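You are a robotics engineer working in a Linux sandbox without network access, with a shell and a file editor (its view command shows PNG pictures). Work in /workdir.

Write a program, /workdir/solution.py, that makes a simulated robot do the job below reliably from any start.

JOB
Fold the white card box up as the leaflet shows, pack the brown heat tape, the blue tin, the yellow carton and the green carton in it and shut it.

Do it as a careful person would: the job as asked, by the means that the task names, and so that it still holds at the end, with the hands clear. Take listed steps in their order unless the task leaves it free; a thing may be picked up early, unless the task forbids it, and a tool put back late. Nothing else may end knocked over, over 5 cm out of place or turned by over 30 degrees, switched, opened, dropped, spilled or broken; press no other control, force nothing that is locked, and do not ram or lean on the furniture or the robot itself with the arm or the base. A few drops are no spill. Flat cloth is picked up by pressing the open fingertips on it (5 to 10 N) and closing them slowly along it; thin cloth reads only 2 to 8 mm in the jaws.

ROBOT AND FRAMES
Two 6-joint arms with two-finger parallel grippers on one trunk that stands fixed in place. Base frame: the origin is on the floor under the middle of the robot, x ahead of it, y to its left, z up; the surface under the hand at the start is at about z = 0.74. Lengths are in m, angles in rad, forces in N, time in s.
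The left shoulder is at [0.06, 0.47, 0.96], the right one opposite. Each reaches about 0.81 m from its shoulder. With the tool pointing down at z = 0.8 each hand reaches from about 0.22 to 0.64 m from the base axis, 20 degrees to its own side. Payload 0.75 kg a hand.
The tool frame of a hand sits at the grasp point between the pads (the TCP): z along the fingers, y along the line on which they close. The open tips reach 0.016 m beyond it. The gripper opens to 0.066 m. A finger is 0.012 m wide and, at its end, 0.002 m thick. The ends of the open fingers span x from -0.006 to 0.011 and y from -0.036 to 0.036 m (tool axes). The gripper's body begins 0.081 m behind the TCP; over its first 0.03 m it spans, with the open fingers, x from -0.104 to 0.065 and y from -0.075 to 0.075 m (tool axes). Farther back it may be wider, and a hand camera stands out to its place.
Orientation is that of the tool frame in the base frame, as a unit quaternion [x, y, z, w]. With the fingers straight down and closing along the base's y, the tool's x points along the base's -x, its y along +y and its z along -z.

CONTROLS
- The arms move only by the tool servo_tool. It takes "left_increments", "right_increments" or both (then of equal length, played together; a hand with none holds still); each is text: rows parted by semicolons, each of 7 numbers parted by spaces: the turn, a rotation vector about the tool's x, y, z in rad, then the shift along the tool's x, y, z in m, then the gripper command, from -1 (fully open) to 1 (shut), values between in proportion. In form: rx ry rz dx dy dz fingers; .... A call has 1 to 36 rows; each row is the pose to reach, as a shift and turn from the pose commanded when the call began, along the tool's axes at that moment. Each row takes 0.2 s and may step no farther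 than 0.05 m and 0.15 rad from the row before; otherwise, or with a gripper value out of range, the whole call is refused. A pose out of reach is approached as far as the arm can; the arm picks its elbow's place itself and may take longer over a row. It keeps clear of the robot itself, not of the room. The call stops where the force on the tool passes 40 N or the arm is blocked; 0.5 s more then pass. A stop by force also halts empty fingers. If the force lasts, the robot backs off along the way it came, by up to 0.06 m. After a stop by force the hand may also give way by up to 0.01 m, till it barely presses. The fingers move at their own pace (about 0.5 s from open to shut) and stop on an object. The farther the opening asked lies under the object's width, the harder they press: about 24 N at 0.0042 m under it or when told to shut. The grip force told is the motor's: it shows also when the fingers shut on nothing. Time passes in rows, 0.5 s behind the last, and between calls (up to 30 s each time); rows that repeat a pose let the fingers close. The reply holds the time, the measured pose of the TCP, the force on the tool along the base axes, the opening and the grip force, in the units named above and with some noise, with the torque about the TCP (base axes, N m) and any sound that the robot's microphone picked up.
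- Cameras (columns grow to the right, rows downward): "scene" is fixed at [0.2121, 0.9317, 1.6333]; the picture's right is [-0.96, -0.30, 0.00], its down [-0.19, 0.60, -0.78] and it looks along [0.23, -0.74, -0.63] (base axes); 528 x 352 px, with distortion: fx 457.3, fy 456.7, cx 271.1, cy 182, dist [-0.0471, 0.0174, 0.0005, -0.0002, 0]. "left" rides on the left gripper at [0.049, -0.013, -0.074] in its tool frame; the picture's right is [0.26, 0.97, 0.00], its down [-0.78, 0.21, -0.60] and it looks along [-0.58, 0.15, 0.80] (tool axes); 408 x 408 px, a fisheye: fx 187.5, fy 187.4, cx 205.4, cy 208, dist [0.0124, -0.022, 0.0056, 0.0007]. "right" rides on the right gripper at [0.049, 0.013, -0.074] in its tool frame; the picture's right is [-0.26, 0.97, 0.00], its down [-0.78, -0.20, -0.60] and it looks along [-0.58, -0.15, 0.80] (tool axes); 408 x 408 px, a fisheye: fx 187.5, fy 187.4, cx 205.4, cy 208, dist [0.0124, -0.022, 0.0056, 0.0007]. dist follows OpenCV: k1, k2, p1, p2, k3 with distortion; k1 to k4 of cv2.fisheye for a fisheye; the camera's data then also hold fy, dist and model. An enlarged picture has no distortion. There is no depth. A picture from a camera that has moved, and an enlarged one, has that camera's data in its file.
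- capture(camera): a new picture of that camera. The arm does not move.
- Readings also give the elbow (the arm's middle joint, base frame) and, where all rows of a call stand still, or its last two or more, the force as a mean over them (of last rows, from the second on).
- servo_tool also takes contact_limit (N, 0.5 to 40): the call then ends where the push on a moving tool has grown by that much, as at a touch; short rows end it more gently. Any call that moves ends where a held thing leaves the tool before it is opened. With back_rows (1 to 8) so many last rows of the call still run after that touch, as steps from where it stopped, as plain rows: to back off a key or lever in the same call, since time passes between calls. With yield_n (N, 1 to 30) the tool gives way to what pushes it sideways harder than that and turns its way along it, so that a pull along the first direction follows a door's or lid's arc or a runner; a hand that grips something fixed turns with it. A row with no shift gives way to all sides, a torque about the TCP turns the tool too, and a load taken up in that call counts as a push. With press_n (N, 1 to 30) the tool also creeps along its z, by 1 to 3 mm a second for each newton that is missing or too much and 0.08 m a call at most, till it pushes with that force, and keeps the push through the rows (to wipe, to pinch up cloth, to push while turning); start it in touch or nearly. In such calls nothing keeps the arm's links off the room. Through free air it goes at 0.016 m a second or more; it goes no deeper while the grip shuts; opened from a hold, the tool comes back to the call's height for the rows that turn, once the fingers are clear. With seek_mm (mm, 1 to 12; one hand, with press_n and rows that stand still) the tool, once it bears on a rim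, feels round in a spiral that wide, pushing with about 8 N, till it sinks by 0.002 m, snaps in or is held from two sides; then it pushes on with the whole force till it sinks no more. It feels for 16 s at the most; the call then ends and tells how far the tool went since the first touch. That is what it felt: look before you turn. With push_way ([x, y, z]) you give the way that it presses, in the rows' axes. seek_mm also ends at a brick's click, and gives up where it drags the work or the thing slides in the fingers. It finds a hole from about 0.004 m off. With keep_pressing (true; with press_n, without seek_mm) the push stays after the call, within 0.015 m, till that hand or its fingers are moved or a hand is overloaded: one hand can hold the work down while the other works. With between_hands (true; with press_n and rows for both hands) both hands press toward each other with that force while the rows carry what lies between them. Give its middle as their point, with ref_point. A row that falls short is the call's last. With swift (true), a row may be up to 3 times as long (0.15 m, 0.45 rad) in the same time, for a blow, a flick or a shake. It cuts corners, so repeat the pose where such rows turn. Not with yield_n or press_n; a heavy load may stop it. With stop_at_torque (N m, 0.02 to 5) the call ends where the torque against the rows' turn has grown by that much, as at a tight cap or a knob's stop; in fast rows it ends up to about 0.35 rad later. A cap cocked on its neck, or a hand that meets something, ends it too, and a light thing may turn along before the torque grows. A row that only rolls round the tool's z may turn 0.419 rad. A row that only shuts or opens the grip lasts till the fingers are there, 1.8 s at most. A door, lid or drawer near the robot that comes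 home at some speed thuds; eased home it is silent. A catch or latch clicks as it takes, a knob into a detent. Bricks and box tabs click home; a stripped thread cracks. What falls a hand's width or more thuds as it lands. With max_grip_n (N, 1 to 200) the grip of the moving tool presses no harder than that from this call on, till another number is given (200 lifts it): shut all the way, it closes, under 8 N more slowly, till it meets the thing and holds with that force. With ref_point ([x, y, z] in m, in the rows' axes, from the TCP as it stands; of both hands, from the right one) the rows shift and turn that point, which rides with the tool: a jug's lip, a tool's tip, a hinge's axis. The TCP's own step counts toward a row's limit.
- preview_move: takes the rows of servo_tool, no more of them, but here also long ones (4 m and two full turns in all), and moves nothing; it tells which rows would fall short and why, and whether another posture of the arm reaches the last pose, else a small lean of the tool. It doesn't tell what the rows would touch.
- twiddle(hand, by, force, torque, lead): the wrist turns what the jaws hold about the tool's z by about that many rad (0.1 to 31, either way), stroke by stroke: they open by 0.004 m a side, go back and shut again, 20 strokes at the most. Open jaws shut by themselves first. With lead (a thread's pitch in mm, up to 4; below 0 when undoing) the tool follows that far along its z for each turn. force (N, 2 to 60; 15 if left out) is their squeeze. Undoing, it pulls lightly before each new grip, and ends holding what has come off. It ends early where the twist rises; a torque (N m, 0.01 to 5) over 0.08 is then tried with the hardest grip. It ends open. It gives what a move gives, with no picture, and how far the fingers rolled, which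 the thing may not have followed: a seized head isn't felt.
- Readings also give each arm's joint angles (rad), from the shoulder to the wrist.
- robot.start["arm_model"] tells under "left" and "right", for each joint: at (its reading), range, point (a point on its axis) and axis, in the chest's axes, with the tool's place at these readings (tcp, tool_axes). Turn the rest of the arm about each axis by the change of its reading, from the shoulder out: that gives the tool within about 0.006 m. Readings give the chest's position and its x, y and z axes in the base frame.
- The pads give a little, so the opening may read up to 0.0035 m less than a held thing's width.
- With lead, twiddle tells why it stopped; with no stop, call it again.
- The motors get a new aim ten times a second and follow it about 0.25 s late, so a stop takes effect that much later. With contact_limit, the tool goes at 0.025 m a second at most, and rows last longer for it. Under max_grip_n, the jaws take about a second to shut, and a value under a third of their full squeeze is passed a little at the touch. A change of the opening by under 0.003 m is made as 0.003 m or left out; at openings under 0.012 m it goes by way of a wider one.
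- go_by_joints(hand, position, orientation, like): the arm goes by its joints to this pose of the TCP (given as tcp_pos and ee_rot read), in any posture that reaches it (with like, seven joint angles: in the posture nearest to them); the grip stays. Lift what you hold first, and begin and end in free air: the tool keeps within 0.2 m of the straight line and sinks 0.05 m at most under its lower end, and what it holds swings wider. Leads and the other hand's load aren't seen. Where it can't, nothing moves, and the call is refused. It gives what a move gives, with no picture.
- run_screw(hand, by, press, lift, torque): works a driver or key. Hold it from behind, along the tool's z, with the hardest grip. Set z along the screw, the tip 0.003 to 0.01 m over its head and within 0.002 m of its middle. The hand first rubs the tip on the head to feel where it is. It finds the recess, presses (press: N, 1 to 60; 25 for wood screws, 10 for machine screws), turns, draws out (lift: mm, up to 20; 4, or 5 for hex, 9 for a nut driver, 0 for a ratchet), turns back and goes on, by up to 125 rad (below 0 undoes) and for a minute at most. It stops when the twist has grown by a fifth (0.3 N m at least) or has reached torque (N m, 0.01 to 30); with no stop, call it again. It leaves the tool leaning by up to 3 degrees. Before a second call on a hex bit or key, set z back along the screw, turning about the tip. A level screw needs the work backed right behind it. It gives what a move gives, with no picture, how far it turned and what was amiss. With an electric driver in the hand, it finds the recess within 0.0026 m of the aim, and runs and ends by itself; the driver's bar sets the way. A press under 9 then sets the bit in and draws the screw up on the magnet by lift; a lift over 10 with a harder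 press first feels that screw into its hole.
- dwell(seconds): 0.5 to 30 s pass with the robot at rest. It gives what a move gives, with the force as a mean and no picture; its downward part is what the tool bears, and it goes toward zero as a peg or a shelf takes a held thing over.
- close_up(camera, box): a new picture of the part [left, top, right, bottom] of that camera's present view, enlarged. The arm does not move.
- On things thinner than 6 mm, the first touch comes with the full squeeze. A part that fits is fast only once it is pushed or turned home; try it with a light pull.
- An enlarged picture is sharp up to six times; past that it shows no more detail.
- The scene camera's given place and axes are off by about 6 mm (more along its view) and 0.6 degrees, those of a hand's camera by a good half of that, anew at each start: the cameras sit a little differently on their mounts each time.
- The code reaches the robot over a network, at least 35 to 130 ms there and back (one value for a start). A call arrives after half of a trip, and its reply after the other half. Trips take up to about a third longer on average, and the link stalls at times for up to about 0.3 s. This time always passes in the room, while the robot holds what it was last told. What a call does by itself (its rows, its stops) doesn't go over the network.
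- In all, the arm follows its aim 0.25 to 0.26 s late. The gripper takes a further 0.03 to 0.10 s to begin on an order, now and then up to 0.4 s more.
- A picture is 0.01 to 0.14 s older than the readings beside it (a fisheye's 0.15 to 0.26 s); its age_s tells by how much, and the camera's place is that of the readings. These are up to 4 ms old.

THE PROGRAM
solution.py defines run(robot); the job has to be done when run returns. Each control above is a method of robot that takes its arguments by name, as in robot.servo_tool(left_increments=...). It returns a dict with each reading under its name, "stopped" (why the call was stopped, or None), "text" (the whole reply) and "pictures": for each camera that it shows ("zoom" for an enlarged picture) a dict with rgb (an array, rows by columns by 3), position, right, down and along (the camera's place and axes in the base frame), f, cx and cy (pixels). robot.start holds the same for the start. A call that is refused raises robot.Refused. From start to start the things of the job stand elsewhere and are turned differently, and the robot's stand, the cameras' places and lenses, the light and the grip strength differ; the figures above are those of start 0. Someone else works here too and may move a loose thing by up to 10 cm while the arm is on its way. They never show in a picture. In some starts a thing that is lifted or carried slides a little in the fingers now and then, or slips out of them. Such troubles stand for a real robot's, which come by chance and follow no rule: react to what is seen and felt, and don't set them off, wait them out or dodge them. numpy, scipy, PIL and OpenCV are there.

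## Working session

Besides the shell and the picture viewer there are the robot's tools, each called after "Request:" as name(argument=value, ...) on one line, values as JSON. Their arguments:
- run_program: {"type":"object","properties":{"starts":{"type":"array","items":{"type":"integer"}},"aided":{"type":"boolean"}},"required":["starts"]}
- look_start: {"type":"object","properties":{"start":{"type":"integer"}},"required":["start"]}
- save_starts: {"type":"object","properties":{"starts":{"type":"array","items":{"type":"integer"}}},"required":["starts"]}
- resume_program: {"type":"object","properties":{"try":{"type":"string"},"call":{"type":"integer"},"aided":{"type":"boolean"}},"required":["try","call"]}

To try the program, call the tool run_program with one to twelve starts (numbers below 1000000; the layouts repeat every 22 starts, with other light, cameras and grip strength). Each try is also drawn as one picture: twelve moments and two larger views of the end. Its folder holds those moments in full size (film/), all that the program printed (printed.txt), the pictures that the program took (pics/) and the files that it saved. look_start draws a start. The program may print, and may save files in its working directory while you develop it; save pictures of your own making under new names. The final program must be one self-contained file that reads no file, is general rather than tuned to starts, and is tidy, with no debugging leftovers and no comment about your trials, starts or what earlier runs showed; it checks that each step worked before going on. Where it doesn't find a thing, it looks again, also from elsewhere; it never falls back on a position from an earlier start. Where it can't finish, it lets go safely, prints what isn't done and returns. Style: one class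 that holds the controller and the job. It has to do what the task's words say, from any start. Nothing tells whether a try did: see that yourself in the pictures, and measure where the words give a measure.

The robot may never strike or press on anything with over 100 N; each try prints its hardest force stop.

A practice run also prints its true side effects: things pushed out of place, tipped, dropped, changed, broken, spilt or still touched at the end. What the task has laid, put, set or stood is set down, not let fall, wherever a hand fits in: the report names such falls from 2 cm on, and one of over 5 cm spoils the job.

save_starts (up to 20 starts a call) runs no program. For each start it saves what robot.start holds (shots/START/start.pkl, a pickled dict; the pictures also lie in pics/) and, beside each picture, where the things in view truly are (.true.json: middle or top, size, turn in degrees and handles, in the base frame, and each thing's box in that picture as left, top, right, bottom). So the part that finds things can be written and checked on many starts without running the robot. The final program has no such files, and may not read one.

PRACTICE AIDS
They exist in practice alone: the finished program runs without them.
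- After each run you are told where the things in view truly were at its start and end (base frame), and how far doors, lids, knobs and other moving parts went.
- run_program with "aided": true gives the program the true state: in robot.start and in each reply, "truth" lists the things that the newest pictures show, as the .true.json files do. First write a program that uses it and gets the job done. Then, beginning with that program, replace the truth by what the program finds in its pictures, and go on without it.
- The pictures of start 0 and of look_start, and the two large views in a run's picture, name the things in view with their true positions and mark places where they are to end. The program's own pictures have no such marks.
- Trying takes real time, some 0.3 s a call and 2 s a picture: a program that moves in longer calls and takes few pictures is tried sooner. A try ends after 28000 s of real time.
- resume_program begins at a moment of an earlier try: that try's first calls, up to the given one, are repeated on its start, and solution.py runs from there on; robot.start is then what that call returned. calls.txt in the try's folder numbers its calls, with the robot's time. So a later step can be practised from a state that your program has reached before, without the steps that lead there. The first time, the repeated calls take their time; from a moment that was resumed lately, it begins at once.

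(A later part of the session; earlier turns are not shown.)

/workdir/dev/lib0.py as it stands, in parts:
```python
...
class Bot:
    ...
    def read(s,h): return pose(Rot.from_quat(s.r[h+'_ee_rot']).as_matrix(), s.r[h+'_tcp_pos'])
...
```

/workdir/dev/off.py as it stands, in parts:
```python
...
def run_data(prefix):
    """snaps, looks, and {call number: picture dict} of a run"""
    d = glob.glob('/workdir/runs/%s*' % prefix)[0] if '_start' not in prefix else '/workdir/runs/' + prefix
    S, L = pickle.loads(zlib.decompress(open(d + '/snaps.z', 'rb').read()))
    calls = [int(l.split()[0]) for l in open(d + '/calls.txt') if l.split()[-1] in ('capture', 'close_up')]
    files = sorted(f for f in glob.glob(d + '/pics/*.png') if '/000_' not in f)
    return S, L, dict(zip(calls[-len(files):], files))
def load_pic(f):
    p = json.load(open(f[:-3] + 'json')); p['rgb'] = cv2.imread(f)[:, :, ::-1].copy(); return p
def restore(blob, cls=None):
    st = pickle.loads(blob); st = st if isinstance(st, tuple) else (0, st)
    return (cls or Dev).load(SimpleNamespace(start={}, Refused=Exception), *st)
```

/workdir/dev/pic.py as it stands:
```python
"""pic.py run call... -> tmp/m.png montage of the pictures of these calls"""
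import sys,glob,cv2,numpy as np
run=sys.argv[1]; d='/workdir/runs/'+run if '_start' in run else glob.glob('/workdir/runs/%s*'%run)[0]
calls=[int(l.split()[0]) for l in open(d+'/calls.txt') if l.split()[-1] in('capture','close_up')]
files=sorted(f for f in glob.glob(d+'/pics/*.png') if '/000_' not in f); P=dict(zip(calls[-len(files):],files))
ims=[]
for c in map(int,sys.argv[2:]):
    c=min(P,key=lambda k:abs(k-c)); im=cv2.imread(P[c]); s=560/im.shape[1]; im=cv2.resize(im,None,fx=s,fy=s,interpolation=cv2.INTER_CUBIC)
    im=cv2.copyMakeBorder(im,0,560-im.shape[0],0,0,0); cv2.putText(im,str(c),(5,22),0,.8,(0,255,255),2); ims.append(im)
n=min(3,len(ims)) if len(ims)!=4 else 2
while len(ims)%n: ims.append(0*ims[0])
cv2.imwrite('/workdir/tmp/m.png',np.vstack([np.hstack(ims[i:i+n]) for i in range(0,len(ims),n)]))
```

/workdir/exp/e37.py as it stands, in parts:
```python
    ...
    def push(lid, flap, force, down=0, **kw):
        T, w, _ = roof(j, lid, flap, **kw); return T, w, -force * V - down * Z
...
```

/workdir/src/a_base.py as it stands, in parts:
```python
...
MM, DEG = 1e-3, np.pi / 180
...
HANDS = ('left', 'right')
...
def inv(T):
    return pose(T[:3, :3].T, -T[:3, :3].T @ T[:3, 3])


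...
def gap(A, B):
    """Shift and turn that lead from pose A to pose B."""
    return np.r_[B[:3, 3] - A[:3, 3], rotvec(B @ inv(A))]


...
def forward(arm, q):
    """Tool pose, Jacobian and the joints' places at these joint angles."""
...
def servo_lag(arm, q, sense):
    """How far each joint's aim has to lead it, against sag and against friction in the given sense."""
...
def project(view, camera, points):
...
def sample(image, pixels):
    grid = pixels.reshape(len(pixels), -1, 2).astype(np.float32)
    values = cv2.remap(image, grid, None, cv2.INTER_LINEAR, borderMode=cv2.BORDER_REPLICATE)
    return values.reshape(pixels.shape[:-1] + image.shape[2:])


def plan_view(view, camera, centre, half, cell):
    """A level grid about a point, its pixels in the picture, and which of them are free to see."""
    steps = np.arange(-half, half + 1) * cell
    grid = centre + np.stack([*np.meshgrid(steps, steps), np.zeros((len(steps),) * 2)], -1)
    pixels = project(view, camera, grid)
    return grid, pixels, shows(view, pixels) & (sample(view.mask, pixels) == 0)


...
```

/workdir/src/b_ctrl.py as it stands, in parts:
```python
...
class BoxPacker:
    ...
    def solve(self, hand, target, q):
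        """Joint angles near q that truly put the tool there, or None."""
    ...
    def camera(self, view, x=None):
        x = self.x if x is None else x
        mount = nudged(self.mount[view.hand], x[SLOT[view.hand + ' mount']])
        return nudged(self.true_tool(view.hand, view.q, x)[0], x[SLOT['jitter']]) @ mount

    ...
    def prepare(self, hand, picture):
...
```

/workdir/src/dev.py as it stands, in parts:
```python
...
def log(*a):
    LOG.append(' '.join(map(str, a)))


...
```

View /workdir/tmp/m.png

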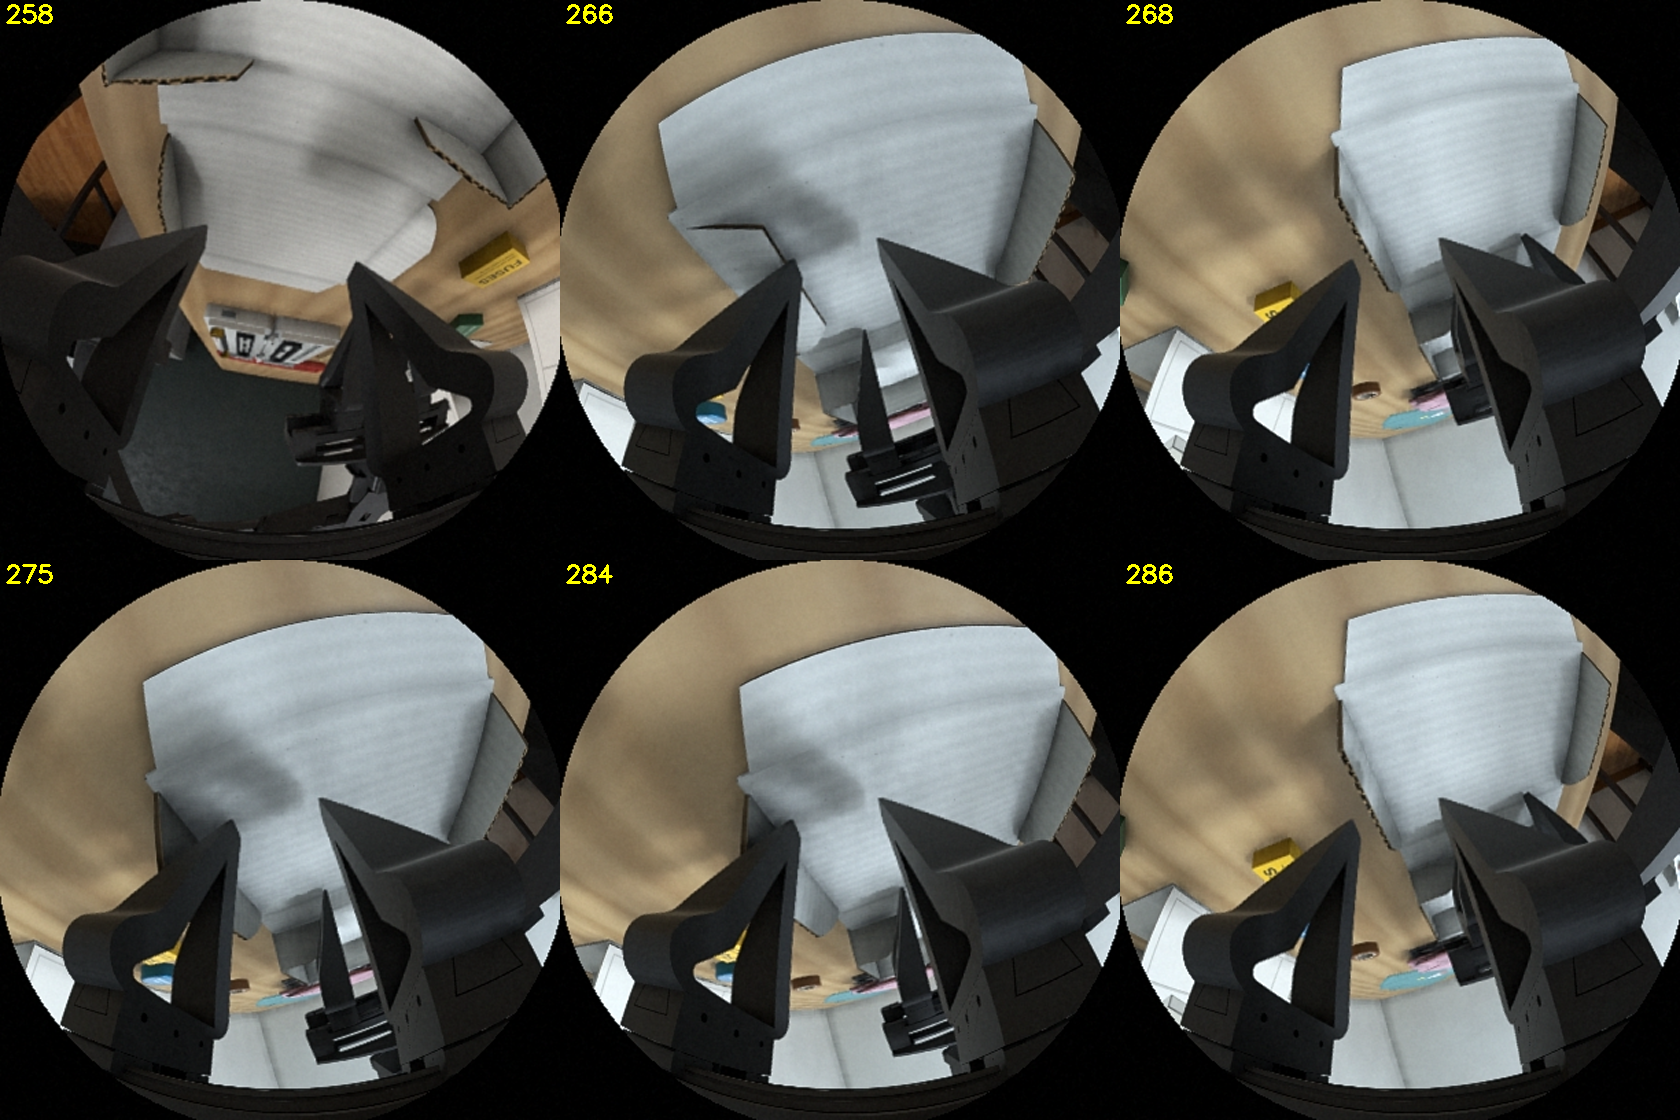

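```bash
cd /workdir && echo == 0; cut -c1-200 runs/067_start0/log.txt | head -45; cat runs/067_start0/printed.txt | head -20; echo == 13;  cut -c1-230 runs/067_start13/log.txt | sed -n '/making room/,$p' | head -30; cat runs/067_start13/printed.txt | cut -c1-400 | head
```

```text
== 0
#3 calibrate l 403 47 -26.7 fit 0.98/276 (T-5 -1 -1)
#6 calibrate l 399 53 -26.0 fit 0.98/221 (T-1 -7 -2)
#8 calibrate l 396 50 -27.1 fit 0.99/305 (T+2 -4 -1)
#10 calibrate l 398 53 -26.6 fit 0.97/178 (T-0 -7 -1)
#13 calibrate r 410 45 -28.6 fit 0.97/282 (T-12 +1 +1)
#16 calibrate r 401 45 -27.9 fit 0.98/280 (T-3 +1 -0)
#18 calibrate r 400 47 -27.4 fit 0.98/257 (T-2 -1 -1)
#20 calibrate r 402 45 -28.0 fit 0.96/165 (T-4 +1 -0)
#23 get_bearings l 395 50 -27.1 fit 0.99/281 (T+3 -4 -1)
  #25 find_items brown 612 252 fill 0.49 (T+5 -3 +0 tilt 0) box [100.8 279.5]
  #25 find_items blue 583 152 fill 0.78 (T+3 -4 +0 tilt 0) box [120.8 177.0]
  #25 find_items yellow 556 -4 fill 0.88 (T+2 -3 +0 -1 tilt 0) box [167.4  26.0]
  #25 find_items green 549 -84 fill 0.86 (T+2 -3 +0 -2 tilt 0) box [198.0 -48.2]
  #28 find_items brown 613 255 fill 0.45 (T+4 -6 +0 tilt 0) box [100.2 282.1]
  #28 find_items blue 581 153 fill 0.73 (T+5 -5 +0 tilt 0) box [118.6 177.2]
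  #28 find_items yellow 555 -1 fill 0.88 (T+3 -6 +0 +0 tilt 0) box [165.8  27.7]
  #28 find_items green 549 -81 fill 0.89 (T+2 -6 +0 +1 tilt 0) box [196.4 -46.1]
  #31 find_items brown 227 -8 fill 0.53 (T+390 +257 +0 tilt 0) box [-122.9 -127.2]
  #31 find_items blue 582 153 fill 0.75 (T+4 -5 +0 tilt 0) box [119.3 176.9]
  #31 find_items yellow 555 -2 fill 0.60 (T+3 -5 +0 -1 tilt 0) box [166.1  27.1]
  #31 find_items green 493 212 fill 0.00 (T+58 -299 +0 -8 tilt 0) box [ 13.7 189.5]
  #34 find_items brown 227 65 fill 0.49 (T+390 +184 +0 tilt 0) box [-156.0  -62.6]
  #34 find_items blue 502 -115 fill 0.00 (T+84 +263 +0 tilt 0) box [170.3 -97.2]
  #34 find_items yellow 554 -2 fill 0.87 (T+4 -5 +0 +0 tilt 0) box [165.7  26.5]
  #34 find_items green 548 -82 fill 0.83 (T+3 -5 +0 -2 tilt 0) box [196.2 -46.9]
  #37 find_items brown 612 254 fill 0.35 (T+5 -5 +0 tilt 0) box [ 99.9 281.3]
  #37 find_items blue 582 154 fill 0.73 (T+4 -6 +0 tilt 0) box [118.8 177.7]
  #37 find_items yellow 555 -1 fill 0.87 (T+3 -6 +0 -1 tilt 0) box [165.6  28.0]
  #37 find_items green 418 -19 fill 0.00 (T+133 -68 +0 +72 tilt 0) box [ 52.5 -50.6]
  #40 find_items brown 612 255 fill 0.44 (T+5 -6 +0 tilt 0) box [ 99.8 282.4]
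  #40 find_items blue 582 154 fill 0.74 (T+4 -6 +0 tilt 0) box [119.0 178.3]
  #40 find_items yellow 556 -1 fill 0.89 (T+2 -6 +0 +0 tilt 0) box [166.5  28.5]
  #40 find_items green 549 -80 fill 0.89 (T+2 -7 +0 -0 tilt 0) box [196.3 -45.0]
  plan brown heat tape left heading 49>49 lean 9>9 cost 3
  #43 approach brown 188 -69 fill 0.43 (T+429 +318 +0 tilt 0) box [-129.5 -199.8]
  #45 approach brown 227 82 fill 0.39 (T+390 +167 +0 tilt 0) box [-164.3  -47.8]
  #47 approach brown 192 -58 fill 0.49 (T+425 +307 +0 tilt 0) box [-131.2 -188.3]
#51 find_box l 395 50 -27.1 fit 0.99/283 (T+3 -4 -1)
  #54 find_items brown 611 252 fill 0.50 (T+6 -3 +0 tilt 0) box [100.2 278.8]
  #54 find_items blue 580 151 fill 0.78 (T+6 -3 +0 tilt 0) box [118.7 175.2]
  #54 find_items yellow 555 -4 fill 0.88 (T+3 -3 +0 -1 tilt 0) box [166.6  25.6]
  #54 find_items green 548 -83 fill 0.86 (T+3 -4 +0 -2 tilt 0) box [197.0 -48.1]
  #57 find_items brown 612 255 fill 0.40 (T+5 -6 +0 tilt 0) box [ 99.8 281.9]
  #57 find_items blue 582 154 fill 0.73 (T+4 -6 +0 tilt 0) box [119.1 178.1]
  #57 find_items yellow 555 -2 fill 0.88 (T+3 -5 +0 -1 tilt 0) box [166.1  27.5]
setting the brown heat tape aside: it has been moved
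setting the brown heat tape aside: it has been moved
setting the brown heat tape aside: a move fell short
setting the brown heat tape aside: a move fell short
setting the brown heat tape aside: it has been moved
setting the brown heat tape aside: it has been moved
setting the brown heat tape aside: it has been moved
setting the brown heat tape aside: it has been moved
FAIL stage 0 Trouble('setting the brown heat tape aside did not work')
== 13
CHECKPOINT making room call 45 t 82.9
#47 lever_up l 371 68 -5.4 fit 0.97/238 (T+4 -2 +0)
   #50 squeezed l w 41.0(46.1)/9N miss [-2.3 -0.9 -0.8] F [-9  6 25]
   #51 top l w 39.0(43.2)/8N miss [-2.6 -0.4 -3.1] F [-13   7  26]
#54 stroke l 376 67 -6.4 fit 0.98/224 (T+4 -2 +0) | side- 14
#57 hold_down r 377 66 -6.2 fit 0.97/161 (T+3 -1 +0)
   #64 swung l w 50.7/0N miss [ 2.2 -0.3  0.3] F [-5 -1 12]
  #65 over | side- 146 | front ear- -28 | back ear- -28 (T+3 -1)
#67 step l 377 67 -6.5 fit 0.95/244 (T+3 -2 +1) | side- 86 | front ear- -13 | back ear- -13
#71 lever_up l 378 67 -6.7 fit 0.97/167 (T+3 -2 +1) | front ear- ~-14
   #74 squeezed l w 40.6(46.1)/8N miss [ 3.5  2.8 -0.7] F [ 7 -4 12]
   #75 top l w 35.5(43.2)/0N miss [-1.6  5.0 -3.0] F [ 3 -4 10]
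  #76 left hand out of reach, approached as far as the arm can: row 1 (row 1: the arm can't take that pose from this posture; short by 0.0 m and 0.052 rad)
#80 find_box l 367 73 -3.7 fit 0.96/307 (T+5 -1 -0) | front ear- -13
#83 lever_up l 368 74 -3.7 fit 0.96/152 (T+4 -2 -0)
   #86 squeezed l w 40.2(46.0)/5N miss [-3.3  3.5  0.3] F [ 4 -3 28]
   #87 top l w 32.8(43.2)/0N miss [-6.4  3.3 -3.2] F [ 2 -1 23]
#90 stroke l 368 75 -2.2 fit 0.97/155 (T+3 -3 +0)
   #93 squeezed l w 39.4(46.1)/5N miss [-0.9  6.3  0.3] F [ 1  1 27]
   #94 top l w 35.5(43.4)/0N miss [-2.6  6.1 -2.5] F [ 5 -2 20]
#97 stroke l 364 73 -0.4 fit 0.96/155 (T+3 -2 +0)
   #100 squeezed l w 39.0(46.1)/3N miss [0.2 6.6 0.4] F [-1  3 30]
   #101 top l w 35.5(43.2)/0N miss [-1.5  6.7 -2.3] F [ 9 -5 16]
#104 stroke l 360 70 1.5 fit 0.95/153 (T+3 -2 +1)
   #107 squeezed l w 38.6(46.1)/1N miss [0.4 6.5 0.7] F [-3  5 32]
   #108 top l w 35.9(43.2)/0N miss [-1.0  6.3 -2.3] F [ 4 -1 24]
#111 stroke l 354 69 3.5 fit 0.96/154 (T+3 -3 +0)
   #114 squeezed l w 39.0(46.1)/3N miss [1.6 6.7 0.6] F [ 6 -4 31]
   #115 top l w 35.5(43.2)/0N miss [-0.1  6.7 -2.2] F [ 4  0 24]
#118 stroke l 349 66 5.7 fit 0.95/154 (T+3 -3 +0)
lifting the side+ panel: a move fell short
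lifting the side+ panel: stopped in row 2 (left hand): the force on the tool passed its limit at 40 N (the readings are from after the stop); the commanded pose is now the measured one
lifting the side+ panel: a move fell short
sliding the box: stopped in row 4 (left hand): the force on the tool passed its limit at 40 N (the readings are from after the stop); the commanded pose is now the measured one
FAIL stage 1 Trouble('lifting the side+ panel did not work')
```

```bash
cd /workdir && cat > /tmp/a.py <<'EOF'
exec(open('/workdir/dev/off.py').read())
def ik(arm,T,q):
    for _ in range(20):
        A,J,_=forward(arm,q); q=q+np.linalg.solve(J,gap(A,T))
    return q
S,L,P=run_data('067_start13')
for n in list(range(72,91)):
    if n not in S: continue
    j=restore(S[n]); h='left'
    print(n,'q',j.q[h]/DEG,'plan',j.plan[h]/DEG,'aim',ik(j.arm[h],j.aim[h],j.q[h])/DEG,j.reply['left_force'],j.reply['stopped'])
print(j.arm['left'].limits.T/DEG)
print(restore(S[76]).reply['text'][:1500])
EOF
python3 /tmp/a.py; python3 dev/pic.py 067_start0 25 28 31 37
```

```text
72 q [ 35.3  56.8  53.3  18.1  70.5 -67.9] plan [ 35.3  56.9  53.9  18.2  70.0 -68.2] aim [ 35.0  56.9  54.4  18.3  69.8 -68.5] [1.3, -1.1, 3.2] None
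73 q [ 36.5  55.0  60.6  15.6  62.1 -68.8] plan [ 36.2  54.5  61.6  17.3  61.3 -69.2] aim [ 36.5  55.6  63.4  15.0  61.3 -69.4] [1.6, -2.0, 13.6] None
74 q [ 36.5  54.9  60.7  15.2  61.7 -68.8] plan [ 36.2  54.5  61.6  17.3  61.3 -69.2] aim [ 36.5  55.6  63.4  15.0  61.3 -69.4] [6.8, -4.9, 11.5] None
75 q [ 44.8  39.6  97.5 -41.7  14.0 -16.5] plan [ 44.9  39.5  97.8 -45.3  12.4 -13.9] aim [ 45.2  40.8  99.6 -44.5  13.8 -13.6] [2.8, -4.0, 10.3] None
76 q [ 44.9  39.5  97.6 -43.9  13.8 -15.0] plan [ 44.9  39.5  97.8 -45.3  12.4 -13.9] aim [ 45.2  38.3  97.5 -45.4  12.2 -13.6] [0.9, 0.4, 0.6] None
77 q [ 45.1  33.3 102.6 -39.9  14.6 -18.6] plan [ 44.9  33.0  97.6 -29.2  19.0 -30.2] aim [ 44.9  31.8  97.3 -29.1  19.2 -30.5] [0.2, 0.8, -6.6] None
78 q [  8.2   4.0 125.1   2.6  51.9 -84.1] plan [  9.9   3.8 119.2   1.4  57.7 -81.7] aim [  9.7   3.2 119.7   1.5  57.9 -81.9] [7.4, -1.9, -2.6] None
79 q [41.4 22.3 83.2 11.7 67.7 36.0] plan [41.5 25.1 74.1 10.8 73.6 37.7] aim [41.8 25.4 73.8 10.9 73.7 38.0] [-7.1, 7.5, -1.4] None
80 q [41.4 22.3 83.2 11.7 67.7 36.0] plan [41.5 25.1 74.1 10.8 73.6 37.7] aim [41.8 25.4 73.8 10.9 73.7 38.0] [-7.1, 7.5, -1.4] None
81 q [  8.2   4.0 125.1   2.8  51.7 -84.3] plan [  9.9   3.8 119.2   1.4  57.8 -81.6] aim [  9.7   3.3 119.6   1.2  57.6 -81.9] [8.3, -1.9, -2.3] None
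82 q [ 35.3  49.6  70.7  19.9  60.5 -69.1] plan [ 35.2  51.1  62.7  18.6  66.3 -66.4] aim [ 35.4  51.3  63.1  18.7  66.2 -66.7] [-4.9, 4.2, 3.2] None
83 q [ 35.3  49.6  70.7  19.9  60.5 -69.1] plan [ 35.2  51.1  62.7  18.6  66.3 -66.4] aim [ 35.4  51.3  63.1  18.7  66.2 -66.7] [-4.9, 4.2, 3.2] None
84 q [ 34.9  50.4  69.7  20.7  60.1 -69.8] plan [ 35.0  52.5  62.7  18.7  65.1 -67.1] aim [ 34.7  52.7  63.1  18.9  64.9 -67.4] [-12.9, 8.3, 14.3] None
85 q [ 36.2  48.0  75.0  18.4  51.4 -70.5] plan [ 36.0  50.8  69.1  17.8  57.0 -67.7] aim [ 36.3  51.9  70.8  15.6  57.0 -67.9] [5.7, -3.2, 30.1] None
86 q [ 36.2  48.0  75.1  18.3  51.0 -70.5] plan [ 36.0  50.8  69.1  17.8  57.0 -67.7] aim [ 36.3  51.9  70.8  15.6  57.0 -67.9] [3.5, -3.3, 27.8] None
87 q [ 45.9  37.3 104.7 -79.6  11.5  24.9] plan [ 45.8  37.8 101.5 -57.7  13.2   1.7] aim [ 46.0  39.1 103.3 -56.7  13.9   1.9] [1.9, -1.1, 22.8] None
88 q [ 46.0  37.1 105.0 -82.6  11.5  27.2] plan [ 45.8  37.8 101.5 -57.7  13.2   1.7] aim [ 46.0  36.6 101.2 -57.9  13.1   1.9] [3.9, -3.3, 1.7] None
89 q [ 36.3  46.1  78.0  17.6  50.3 -69.3] plan [ 36.6  46.7  71.9  15.8  55.3 -66.5] aim [ 36.3  46.8  71.6  15.9  55.4 -66.8] [-10.3, 6.1, 3.5] None
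90 q [ 36.3  46.1  78.0  17.6  50.3 -69.3] plan [ 36.6  46.7  71.9  15.8  55.3 -66.5] aim [ 36.3  46.8  71.6  15.9  55.4 -66.8] [-10.3, 6.1, 3.5] None
[[-175.0 -104.0    2.0 -175.0 -105.0 -175.0]
 [ 175.0   70.0  178.0  175.0  126.0  175.0]]
time_s: 139.7
left_tcp_pos: [0.4715, 0.1066, 0.7684]
left_ee_rot: [0.733, 0.614, 0.111, 0.271]
left_force: [0.9, 0.4, 0.6]
left_ft_torque: [-0.07, -0.01, -0.08]
left_grip_width: 0.0367
left_grip_force: 0.0
left_joint angles: [0.784, 0.691, 0.0, 1.702, -0.766, 0.241, -0.262]
left_elbow: [0.2281, 0.3029, 1.1531]
left hand out of reach, approached as far as the arm can: row 1 (row 1: the arm can't take that pose from this posture; short by 0.0 m and 0.052 rad)
right_tcp_pos: [0.3777, -0.33, 0.8881]
right_ee_rot: [-0.686, 0.728, 0.006, 0.012]
right_force: [6.3, 2.8, -1.3]
right_ft_torque: [0.0, 0.05, -0.1]
right_grip_width: 0.0499
right_grip_force: 0.1
right_joint angles: [0.403, 0.11, 0.0, 2.039, 0.024, 0.976, -1.122]
right_elbow: [0.1449, -0.4342, 1.2519]
left joints allow a turn about the tool's z of: [2.793, -3.316]
chest position: [-0.0, -0.0001, 0.96]
chest axes: [[1.0, 0.0, 0.0], [0.0, 1.0, 0.0], [0.0, 0.0, 1.0]]
```

View /workdir/tmp/m.png

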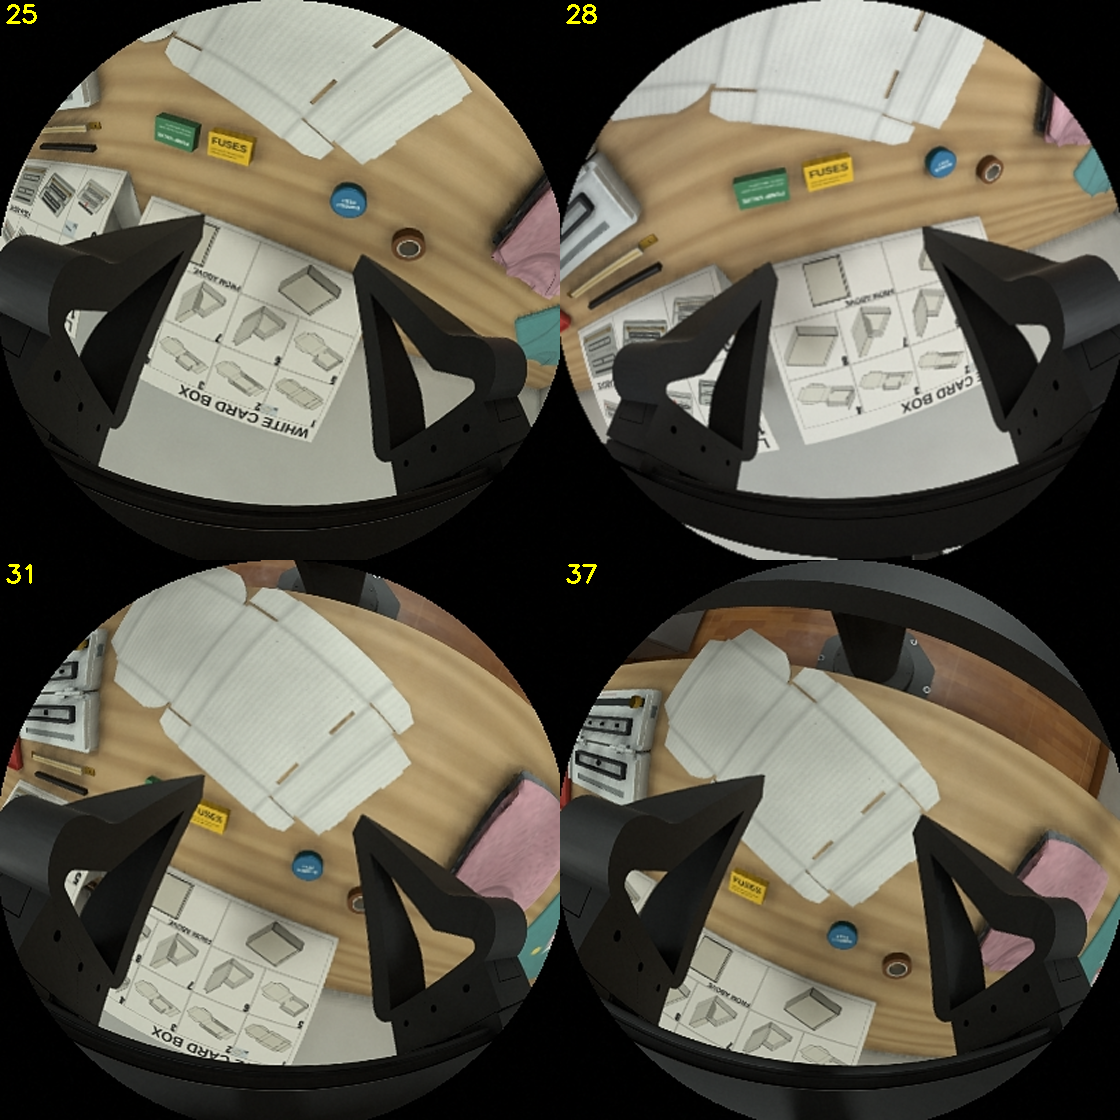

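```bash
cd /workdir && cat > /tmp/a.py <<'EOF'
exec(open('/workdir/dev/off.py').read())
np.set_printoptions(precision=2, suppress=True, linewidth=220, floatmode='fixed')
def show(g): return '%s mm %s deg'%(g[:3]*1000,g[3:]/DEG)
for run,n0,h in (('067_start13',76,'left'),('067_start4',150,'right')):
    S,L,P=run_data(run); j0=restore(S[n0]); T0=forward(j0.arm[h],j0.q[h])[0]; jb=restore(S[n0-1])
    print(run, [l for l in j0.reply['text'].split('\n') if 'short' in l or 'command' in l])
    print('last row vs measured',show(gap(T0,j0.aim[h]))); print('before vs measured',show(gap(T0,jb.aim[h])))
    for n in range(n0+1,n0+12):
        if n not in S: continue
        j=restore(S[n])
        for hh in HANDS:
            if j.push[hh].any(): continue
            real=forward(j.arm[hh],j.q[hh]+servo_lag(j.arm[hh],j.q[hh],j.sense[hh]))[0]
            Th=forward(j0.arm[hh],j0.q[hh])[0]
            C=real@inv(j.aim[hh])@Th
            print(n,hh,'C vs measured',show(gap(Th,C)),'| now',show(gap(j.aim[hh],real)))
EOF
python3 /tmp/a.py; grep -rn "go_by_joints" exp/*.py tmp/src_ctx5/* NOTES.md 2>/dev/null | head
```

```text
067_start13 ["left hand out of reach, approached as far as the arm can: row 1 (row 1: the arm can't take that pose from this posture; short by 0.0 m and 0.052 rad)"]
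last row vs measured [  2.40 -10.49  14.92] mm [-2.25 -1.56 -1.08] deg
before vs measured [-14.57  11.07 -22.53] mm [1.95 2.40 0.37] deg
77 left C vs measured [-13.13  11.04 -21.98] mm [-0.18 -0.03  0.28] deg | now [-13.15  11.25 -21.97] mm [-0.18 -0.03  0.28] deg
77 right C vs measured [-0.47 -0.25 -0.06] mm [-0.02  0.04 -0.00] deg | now [-0.47 -0.25 -0.06] mm [-0.02  0.04 -0.00] deg
78 left C vs measured [-16.91   7.52 -22.06] mm [-0.85  0.32  0.12] deg | now [-16.89   9.16 -26.09] mm [-0.85  0.32  0.12] deg
78 right C vs measured [-0.66 -0.41 -0.10] mm [-0.03  0.05 -0.01] deg | now [-0.66 -0.41 -0.10] mm [-0.03  0.05 -0.01] deg
79 left C vs measured [-16.52  12.41 -23.81] mm [-0.17  0.42 -0.18] deg | now [-15.08  13.19 -23.37] mm [-0.17  0.42 -0.18] deg
79 right C vs measured [-1.00 -0.69 -0.15] mm [-0.06  0.06  0.00] deg | now [-1.00 -0.69 -0.15] mm [-0.06  0.06  0.00] deg
80 left C vs measured [-16.52  12.41 -23.81] mm [-0.17  0.42 -0.18] deg | now [-15.08  13.19 -23.37] mm [-0.17  0.42 -0.18] deg
80 right C vs measured [-1.00 -0.69 -0.15] mm [-0.06  0.06  0.00] deg | now [-1.00 -0.69 -0.15] mm [-0.06  0.06  0.00] deg
81 left C vs measured [-17.17   6.59 -21.24] mm [-1.03  0.20  0.05] deg | now [-16.97   8.71 -26.39] mm [-1.03  0.20  0.05] deg
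81 right C vs measured [-1.31 -0.83  0.05] mm [-0.05  0.04 -0.00] deg | now [-1.31 -0.83  0.05] mm [-0.05  0.04 -0.00] deg
82 left C vs measured [-18.80  10.21 -22.90] mm [-0.03  0.41 -0.42] deg | now [-18.67  10.22 -22.90] mm [-0.03  0.41 -0.42] deg
82 right C vs measured [-1.30 -0.90  0.12] mm [-0.06  0.03 -0.00] deg | now [-1.30 -0.90  0.12] mm [-0.06  0.03 -0.00] deg
83 left C vs measured [-18.80  10.21 -22.90] mm [-0.03  0.41 -0.42] deg | now [-18.67  10.22 -22.90] mm [-0.03  0.41 -0.42] deg
83 right C vs measured [-1.30 -0.90  0.12] mm [-0.06  0.03 -0.00] deg | now [-1.30 -0.90  0.12] mm [-0.06  0.03 -0.00] deg
84 left C vs measured [-14.30   6.92 -11.82] mm [-1.01  0.06 -0.12] deg | now [-14.29   6.99 -11.89] mm [-1.01  0.06 -0.12] deg
84 right C vs measured [-1.30 -0.90  0.12] mm [-0.06  0.03 -0.00] deg | now [-1.30 -0.90  0.12] mm [-0.06  0.03 -0.00] deg
85 right C vs measured [-1.30 -0.97  0.19] mm [-0.06  0.03 -0.01] deg | now [-1.30 -0.97  0.19] mm [-0.06  0.03 -0.01] deg
86 right C vs measured [-1.29 -0.97  0.26] mm [-0.06  0.02 -0.01] deg | now [-1.29 -0.97  0.26] mm [-0.06  0.02 -0.01] deg
87 right C vs measured [-1.22 -1.13  0.26] mm [-0.03  0.03  0.02] deg | now [-1.22 -1.13  0.26] mm [-0.03  0.03  0.02] deg
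067_start4 ["right hand out of reach, approached as far as the arm can: row 4 (row 4: the arm would meet the robot's body; short by 0.007 m and 0.0 rad)"]
last row vs measured [32.40 65.32 -2.32] mm [0.28 5.48 0.68] deg
before vs measured [-6.10 -1.11 25.58] mm [-0.39  0.38  0.35] deg
151 left C vs measured [ -8.86  10.66 -17.15] mm [ 2.15  1.53 -0.50] deg | now [ -7.38   8.51 -17.37] mm [ 2.15  1.53 -0.50] deg
151 right C vs measured [0.38 0.50 2.40] mm [ 0.30 -0.10 -0.10] deg | now [0.38 0.50 2.40] mm [ 0.30 -0.10 -0.10] deg
152 left C vs measured [ -8.42  10.95 -16.49] mm [ 2.20  1.43 -0.50] deg | now [ -7.03   8.74 -16.70] mm [ 2.20  1.43 -0.50] deg
152 right C vs measured [-0.23 -4.60 -7.62] mm [-0.70 -0.01 -0.07] deg | now [-0.24 -3.86 -7.67] mm [-0.70 -0.01 -0.07] deg
153 left C vs measured [-12.21  12.24 -18.09] mm [ 2.09  2.08 -0.04] deg | now [ -7.01   7.13 -10.80] mm [ 2.09  2.08 -0.04] deg
153 right C vs measured [-0.23 -4.16 -6.38] mm [-0.64 -0.03 -0.06] deg | now [-0.25 -3.49 -6.42] mm [-0.64 -0.03 -0.06] deg
154 left C vs measured [-12.51  12.59 -18.26] mm [ 2.14  2.08 -0.05] deg | now [ -7.23   7.35 -10.76] mm [ 2.14  2.08 -0.05] deg
154 right C vs measured [-0.87 -1.43 -5.00] mm [ 0.06  0.39 -0.07] deg | now [-0.41 -1.71 -6.25] mm [ 0.06  0.39 -0.07] deg
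155 left C vs measured [-11.69  14.77 -18.91] mm [ 2.83  1.91 -0.49] deg | now [ -5.64   4.33 -24.69] mm [ 2.83  1.91 -0.49] deg
155 right C vs measured [-1.72 -2.45 -5.03] mm [ 0.04  0.49 -0.08] deg | now [-1.11 -2.72 -6.42] mm [ 0.04  0.49 -0.08] deg
156 left C vs measured [-11.69  14.77 -18.91] mm [ 2.83  1.91 -0.49] deg | now [ -5.64   4.33 -24.69] mm [ 2.83  1.91 -0.49] deg
156 right C vs measured [-1.72 -2.45 -5.03] mm [ 0.04  0.49 -0.08] deg | now [-1.11 -2.72 -6.42] mm [ 0.04  0.49 -0.08] deg
157 left C vs measured [-11.58  10.35 -17.72] mm [ 1.88  1.99 -0.17] deg | now [ -6.01   5.64 -11.30] mm [ 1.88  1.99 -0.17] deg
157 right C vs measured [-2.30 -2.90 -4.85] mm [ 0.05  0.50 -0.04] deg | now [-1.49 -3.10 -6.29] mm [ 0.05  0.50 -0.04] deg
158 left C vs measured [ -9.57  13.75 -19.75] mm [ 2.47  1.30 -0.81] deg | now [ -9.19  11.72 -21.86] mm [ 2.47  1.30 -0.81] deg
158 right C vs measured [-2.46 -2.88 -4.75] mm [ 0.06  0.53 -0.05] deg | now [-1.65 -3.13 -6.31] mm [ 0.06  0.53 -0.05] deg
159 left C vs measured [-10.27  14.60 -20.19] mm [ 2.61  1.48 -0.72] deg | now [ -9.63  12.41 -22.39] mm [ 2.61  1.48 -0.72] deg
159 right C vs measured [-4.49 -3.70 -7.17] mm [-0.60  0.57  0.07] deg | now [-3.96 -3.11 -7.50] mm [-0.60  0.57  0.07] deg
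160 left C vs measured [-10.27  14.60 -20.19] mm [ 2.61  1.48 -0.72] deg | now [ -9.63  12.41 -22.39] mm [ 2.61  1.48 -0.72] deg
160 right C vs measured [-4.49 -3.70 -7.17] mm [-0.60  0.57  0.07] deg | now [-3.96 -3.11 -7.50] mm [-0.60  0.57  0.07] deg
161 left C vs measured [-7.54 10.66 -3.88] mm [1.72 1.39 0.16] deg | now [-7.40 10.63 -5.08] mm [1.72 1.39 0.16] deg
161 right C vs measured [-1.15 -1.46 -4.07] mm [-0.11  0.14  0.01] deg | now [-1.17 -1.47 -4.21] mm [-0.11  0.14  0.01] deg
```

```bash
cd /workdir && cat dev/t18.py; cat dev/t20.py
```

```text
exec(open('/workdir/dev/off.py').read())
# item detection on the pictures of earlier runs
res={}
for run in sys.argv[1:]:
    S,L,P=run_data(run)
    for line in open('runs/%s/log.txt'%run):
        m=re.match(r'\s+#(\d+) (\w+) (\w+) (\S+) (\S+) fill (\S+) \(T(\S+) (\S+) ([^ )]+)',line)
        if not m or int(m[1])>112: continue
        n=int(m[1]); j=restore(S[max(k for k in S if k<n)]); f=P[n]; hand='left' if 'left' in f else 'right'
        it=[i for i in j.items if i.name.startswith(m[3])][0]
        if m[3]!='brown' and n>60: continue
        v=j.prepare(hand,load_pic(f)); true=np.array([float(m[4])+float(m[7]),float(m[5])+float(m[8])])*MM
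        c,span=(np.array([.48,.05,.74]),.36) if m[2]=='find_items' else (np.r_[true,.74+(.047 if m[2]=='carry' else 0)],.015 if m[2]=='carry' else .04)
        p,fill=j.see_item(v,it,c,span)
        res.setdefault(m[3],[]).append('%s%d:%.2f(%.0f,%.0f)'%(m[2][0],n,fill,*(true-p[:2,3])*1000))
    for k,v in res.items(): print(run[4:],k,*v)
    res={}
"""replay looks offline: python3 dev/t20.py run [run...]  (prints fold errors)"""
exec(open('/workdir/dev/off.py').read())
import time
def replay(run, show=None):
    S,L,P=run_data(run); out=[]
    for l in L:
        if l['n'] not in P or show and l['n'] not in show: continue
        j=restore(l['state']); d=j.doubtful()
        if not d.any() and not show: continue
        if l['who']=='roll_front':
            for name, angle, spread in zip(FRONT, (70, 65, 75), (14, 12, 20)): j.expect(name, angle, spread)
            d=j.doubtful()
        prior={n:j.fold(n) for n in PANELS.names}
        def pic(hand): j.view=j.prepare(hand, load_pic(P[l['n']])); return j.view
        j.picture=pic; t=time.time(); f=''
        try: BoxPacker.look(j,l['hand'],l['slid'])
        except Setback: f=' FAILED'
        v=j.view; T=l['truth']; s=''
        for n,dd in zip(PANELS.names,d):
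            if n in T and (dd or abs(j.fold(n)-T[n])>4): s+=' | %s %.0f>%.0f/T%.0f%s'%(n,prior[n],j.fold(n),T[n],' !!' if abs(j.fold(n)-T[n])>4 and n not in('top',) else '')
        out.append('%s #%d %s fit %.2f %.1fs%s%s'%(run,l['n'],l['who'],v.hit@v.rims.weight/(v.rims.weight.sum()+3),time.time()-t,s,f))
        if show: j.robot.n=l['n']; j.overlay(v,'x'); os.rename('o%03d_x.jpg'%l['n'],'tmp/o%s_%03d.jpg'%(run,l['n']))
    return out
if __name__=='__main__':
    from multiprocessing import Pool
    runs=[a for a in sys.argv[1:] if '_start' in a]; show=[int(a) for a in sys.argv[1:] if a.isdigit()]
    with Pool(4) as p:
        for o in p.starmap(replay,[(r,show) for r in runs]): print('\n'.join(o))
```

```bash
cd /workdir && cat > dev/t24.py <<'EOF'
"""collect find_items/approach pictures with true item places -> tmp/items.pkl ; tape colour stats"""
exec(open('/workdir/dev/off.py').read())
np.set_printoptions(precision=2, suppress=True, linewidth=220, floatmode='fixed')
data=[]; crops=[]
for d in sorted(glob.glob('runs/06[1-9]_*'))+sorted(glob.glob('runs/07*')):
    run=d[5:]
    try: S,L,P=run_data(run)
    except Exception as e: continue
    seen=0
    for line in open(d+'/log.txt'):
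        m=re.match(r'\s+#(\d+) (\w+) brown (\S+) (\S+) fill (\S+) \(T(\S+) (\S+) ([^ )]+)',line)
        if not m or int(m[1]) not in P: continue
        n=int(m[1]); ks=[k for k in S if k<n]
        if not ks: continue
        f=P[n]; hand='left' if 'left' in f else 'right'
        true=np.array([float(m[3])+float(m[6]),float(m[4])+float(m[7])])*MM
        data.append((run,n,m[2],hand,S[max(ks)],f,true,float(m[5])))
        if seen>=2 or m[2]!='find_items' or abs(float(m[6]))>15: continue
        seen+=1
        j=restore(S[max(ks)]); v=j.prepare(hand,load_pic(f)); cam=j.camera(v); c=np.array([float(m[3]),float(m[4]),756])*MM
        a=np.arange(40)*np.pi/20; out=[]
        lum=np.log(v.rgb.astype(np.float32).mean(2)+6)
        for r in (.0205,.017,.008,.034):
            px=project(v,cam,c+r*np.c_[np.cos(a),np.sin(a),0*a]); t=np.median(sample(v.tint,px),0)-j.white[hand]
            out.append('%s %.2f'%(t,np.median(sample(lum,px))))
        print(run,n,hand[0],m[5],' | '.join(out))
        grid,px,free=plan_view(v,cam,c,60,.7*MM); crops.append(cv2.resize(sample(v.rgb,px),None,fx=1.3,fy=1.3)[:,:,::-1])
pickle.dump(data,open('tmp/items.pkl','wb'))
while len(crops)%8: crops.append(0*crops[0])
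cv2.imwrite('tmp/m.png',np.vstack([np.hstack(crops[i:i+8]) for i in range(0,len(crops),8)]))
EOF
python3 dev/t24.py
```

```text
061_start7 25 l 0.62 [0.35 0.35] 4.35 | [0.21 0.19] 4.66 | [0.11 0.17] 4.31 | [0.19 0.30] 4.72
062_start0 33 l 0.67 [0.33 0.35] 4.29 | [0.24 0.24] 4.54 | [0.08 0.13] 4.13 | [0.20 0.30] 4.71
062_start0 69 l 0.71 [0.34 0.37] 4.20 | [0.25 0.25] 4.43 | [0.08 0.13] 4.04 | [0.20 0.30] 4.64
062_start1 25 l 0.66 [0.34 0.36] 4.42 | [0.22 0.21] 4.71 | [0.11 0.16] 4.34 | [0.18 0.29] 4.85
062_start1 28 r 0.72 [0.34 0.39] 4.33 | [0.24 0.26] 4.61 | [0.09 0.20] 4.18 | [0.19 0.30] 4.81
062_start13 25 l 0.68 [0.34 0.33] 4.49 | [0.24 0.21] 4.66 | [0.12 0.15] 4.42 | [0.17 0.27] 4.91
062_start13 47 l 0.68 [0.34 0.34] 4.39 | [0.23 0.21] 4.57 | [0.14 0.18] 4.33 | [0.17 0.28] 4.80
062_start18 25 l 0.61 [0.35 0.35] 4.44 | [0.23 0.20] 4.74 | [0.14 0.18] 4.47 | [0.17 0.28] 4.90
062_start4 25 l 0.70 [0.34 0.35] 4.50 | [0.23 0.23] 4.77 | [0.07 0.13] 4.37 | [0.20 0.31] 4.78
062_start4 46 l 0.70 [0.35 0.36] 4.40 | [0.23 0.23] 4.68 | [0.07 0.13] 4.30 | [0.20 0.31] 4.69
062_start8 25 l 0.65 [0.34 0.34] 4.46 | [0.22 0.21] 4.76 | [0.09 0.14] 4.42 | [0.19 0.28] 4.88
066_start7 292 l 0.62 [0.32 0.35] 4.40 | [0.21 0.20] 4.71 | [0.10 0.15] 4.34 | [0.19 0.29] 4.75
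066_start7 351 l 0.38 [0.26 0.13] 4.13 | [0.19 0.13] 4.21 | [0.00 0.00] 4.33 | [ 0.00 -0.00] 4.00
067_start0 25 l 0.49 [0.32 0.35] 4.28 | [0.25 0.27] 4.41 | [0.08 0.12] 4.15 | [0.21 0.31] 4.68
067_start0 28 r 0.45 [0.26 0.30] 4.60 | [0.20 0.23] 4.77 | [0.08 0.12] 4.54 | [0.20 0.31] 4.89
067_start1 25 l 0.63 [0.33 0.35] 4.42 | [0.24 0.23] 4.62 | [0.09 0.15] 4.35 | [0.18 0.30] 4.84
067_start1 28 r 0.35 [0.31 0.38] 4.35 | [0.24 0.27] 4.58 | [0.10 0.19] 4.22 | [0.18 0.30] 4.83
067_start13 25 l 0.76 [0.33 0.33] 4.50 | [0.24 0.21] 4.66 | [0.11 0.14] 4.42 | [0.17 0.28] 4.90
067_start18 25 l 0.66 [0.34 0.35] 4.46 | [0.23 0.23] 4.68 | [0.12 0.14] 4.48 | [0.17 0.27] 4.91
067_start2 25 l 0.63 [0.35 0.37] 4.42 | [0.24 0.24] 4.67 | [0.10 0.15] 4.47 | [0.19 0.31] 4.77
067_start3 25 l 0.57 [0.32 0.33] 4.35 | [0.21 0.20] 4.61 | [0.11 0.14] 4.26 | [0.19 0.30] 4.73
067_start3 28 r 0.36 [0.30 0.36] 4.39 | [0.24 0.24] 4.62 | [0.10 0.15] 4.29 | [0.18 0.30] 4.85
067_start4 25 l 0.60 [0.33 0.35] 4.49 | [0.24 0.24] 4.73 | [0.07 0.13] 4.41 | [0.20 0.31] 4.78
067_start4 28 r 0.40 [0.26 0.30] 4.80 | [0.21 0.22] 4.95 | [0.09 0.13] 4.83 | [0.19 0.32] 5.01
067_start8 25 l 0.76 [0.32 0.34] 4.47 | [0.23 0.21] 4.73 | [0.08 0.12] 4.41 | [0.20 0.28] 4.87
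```

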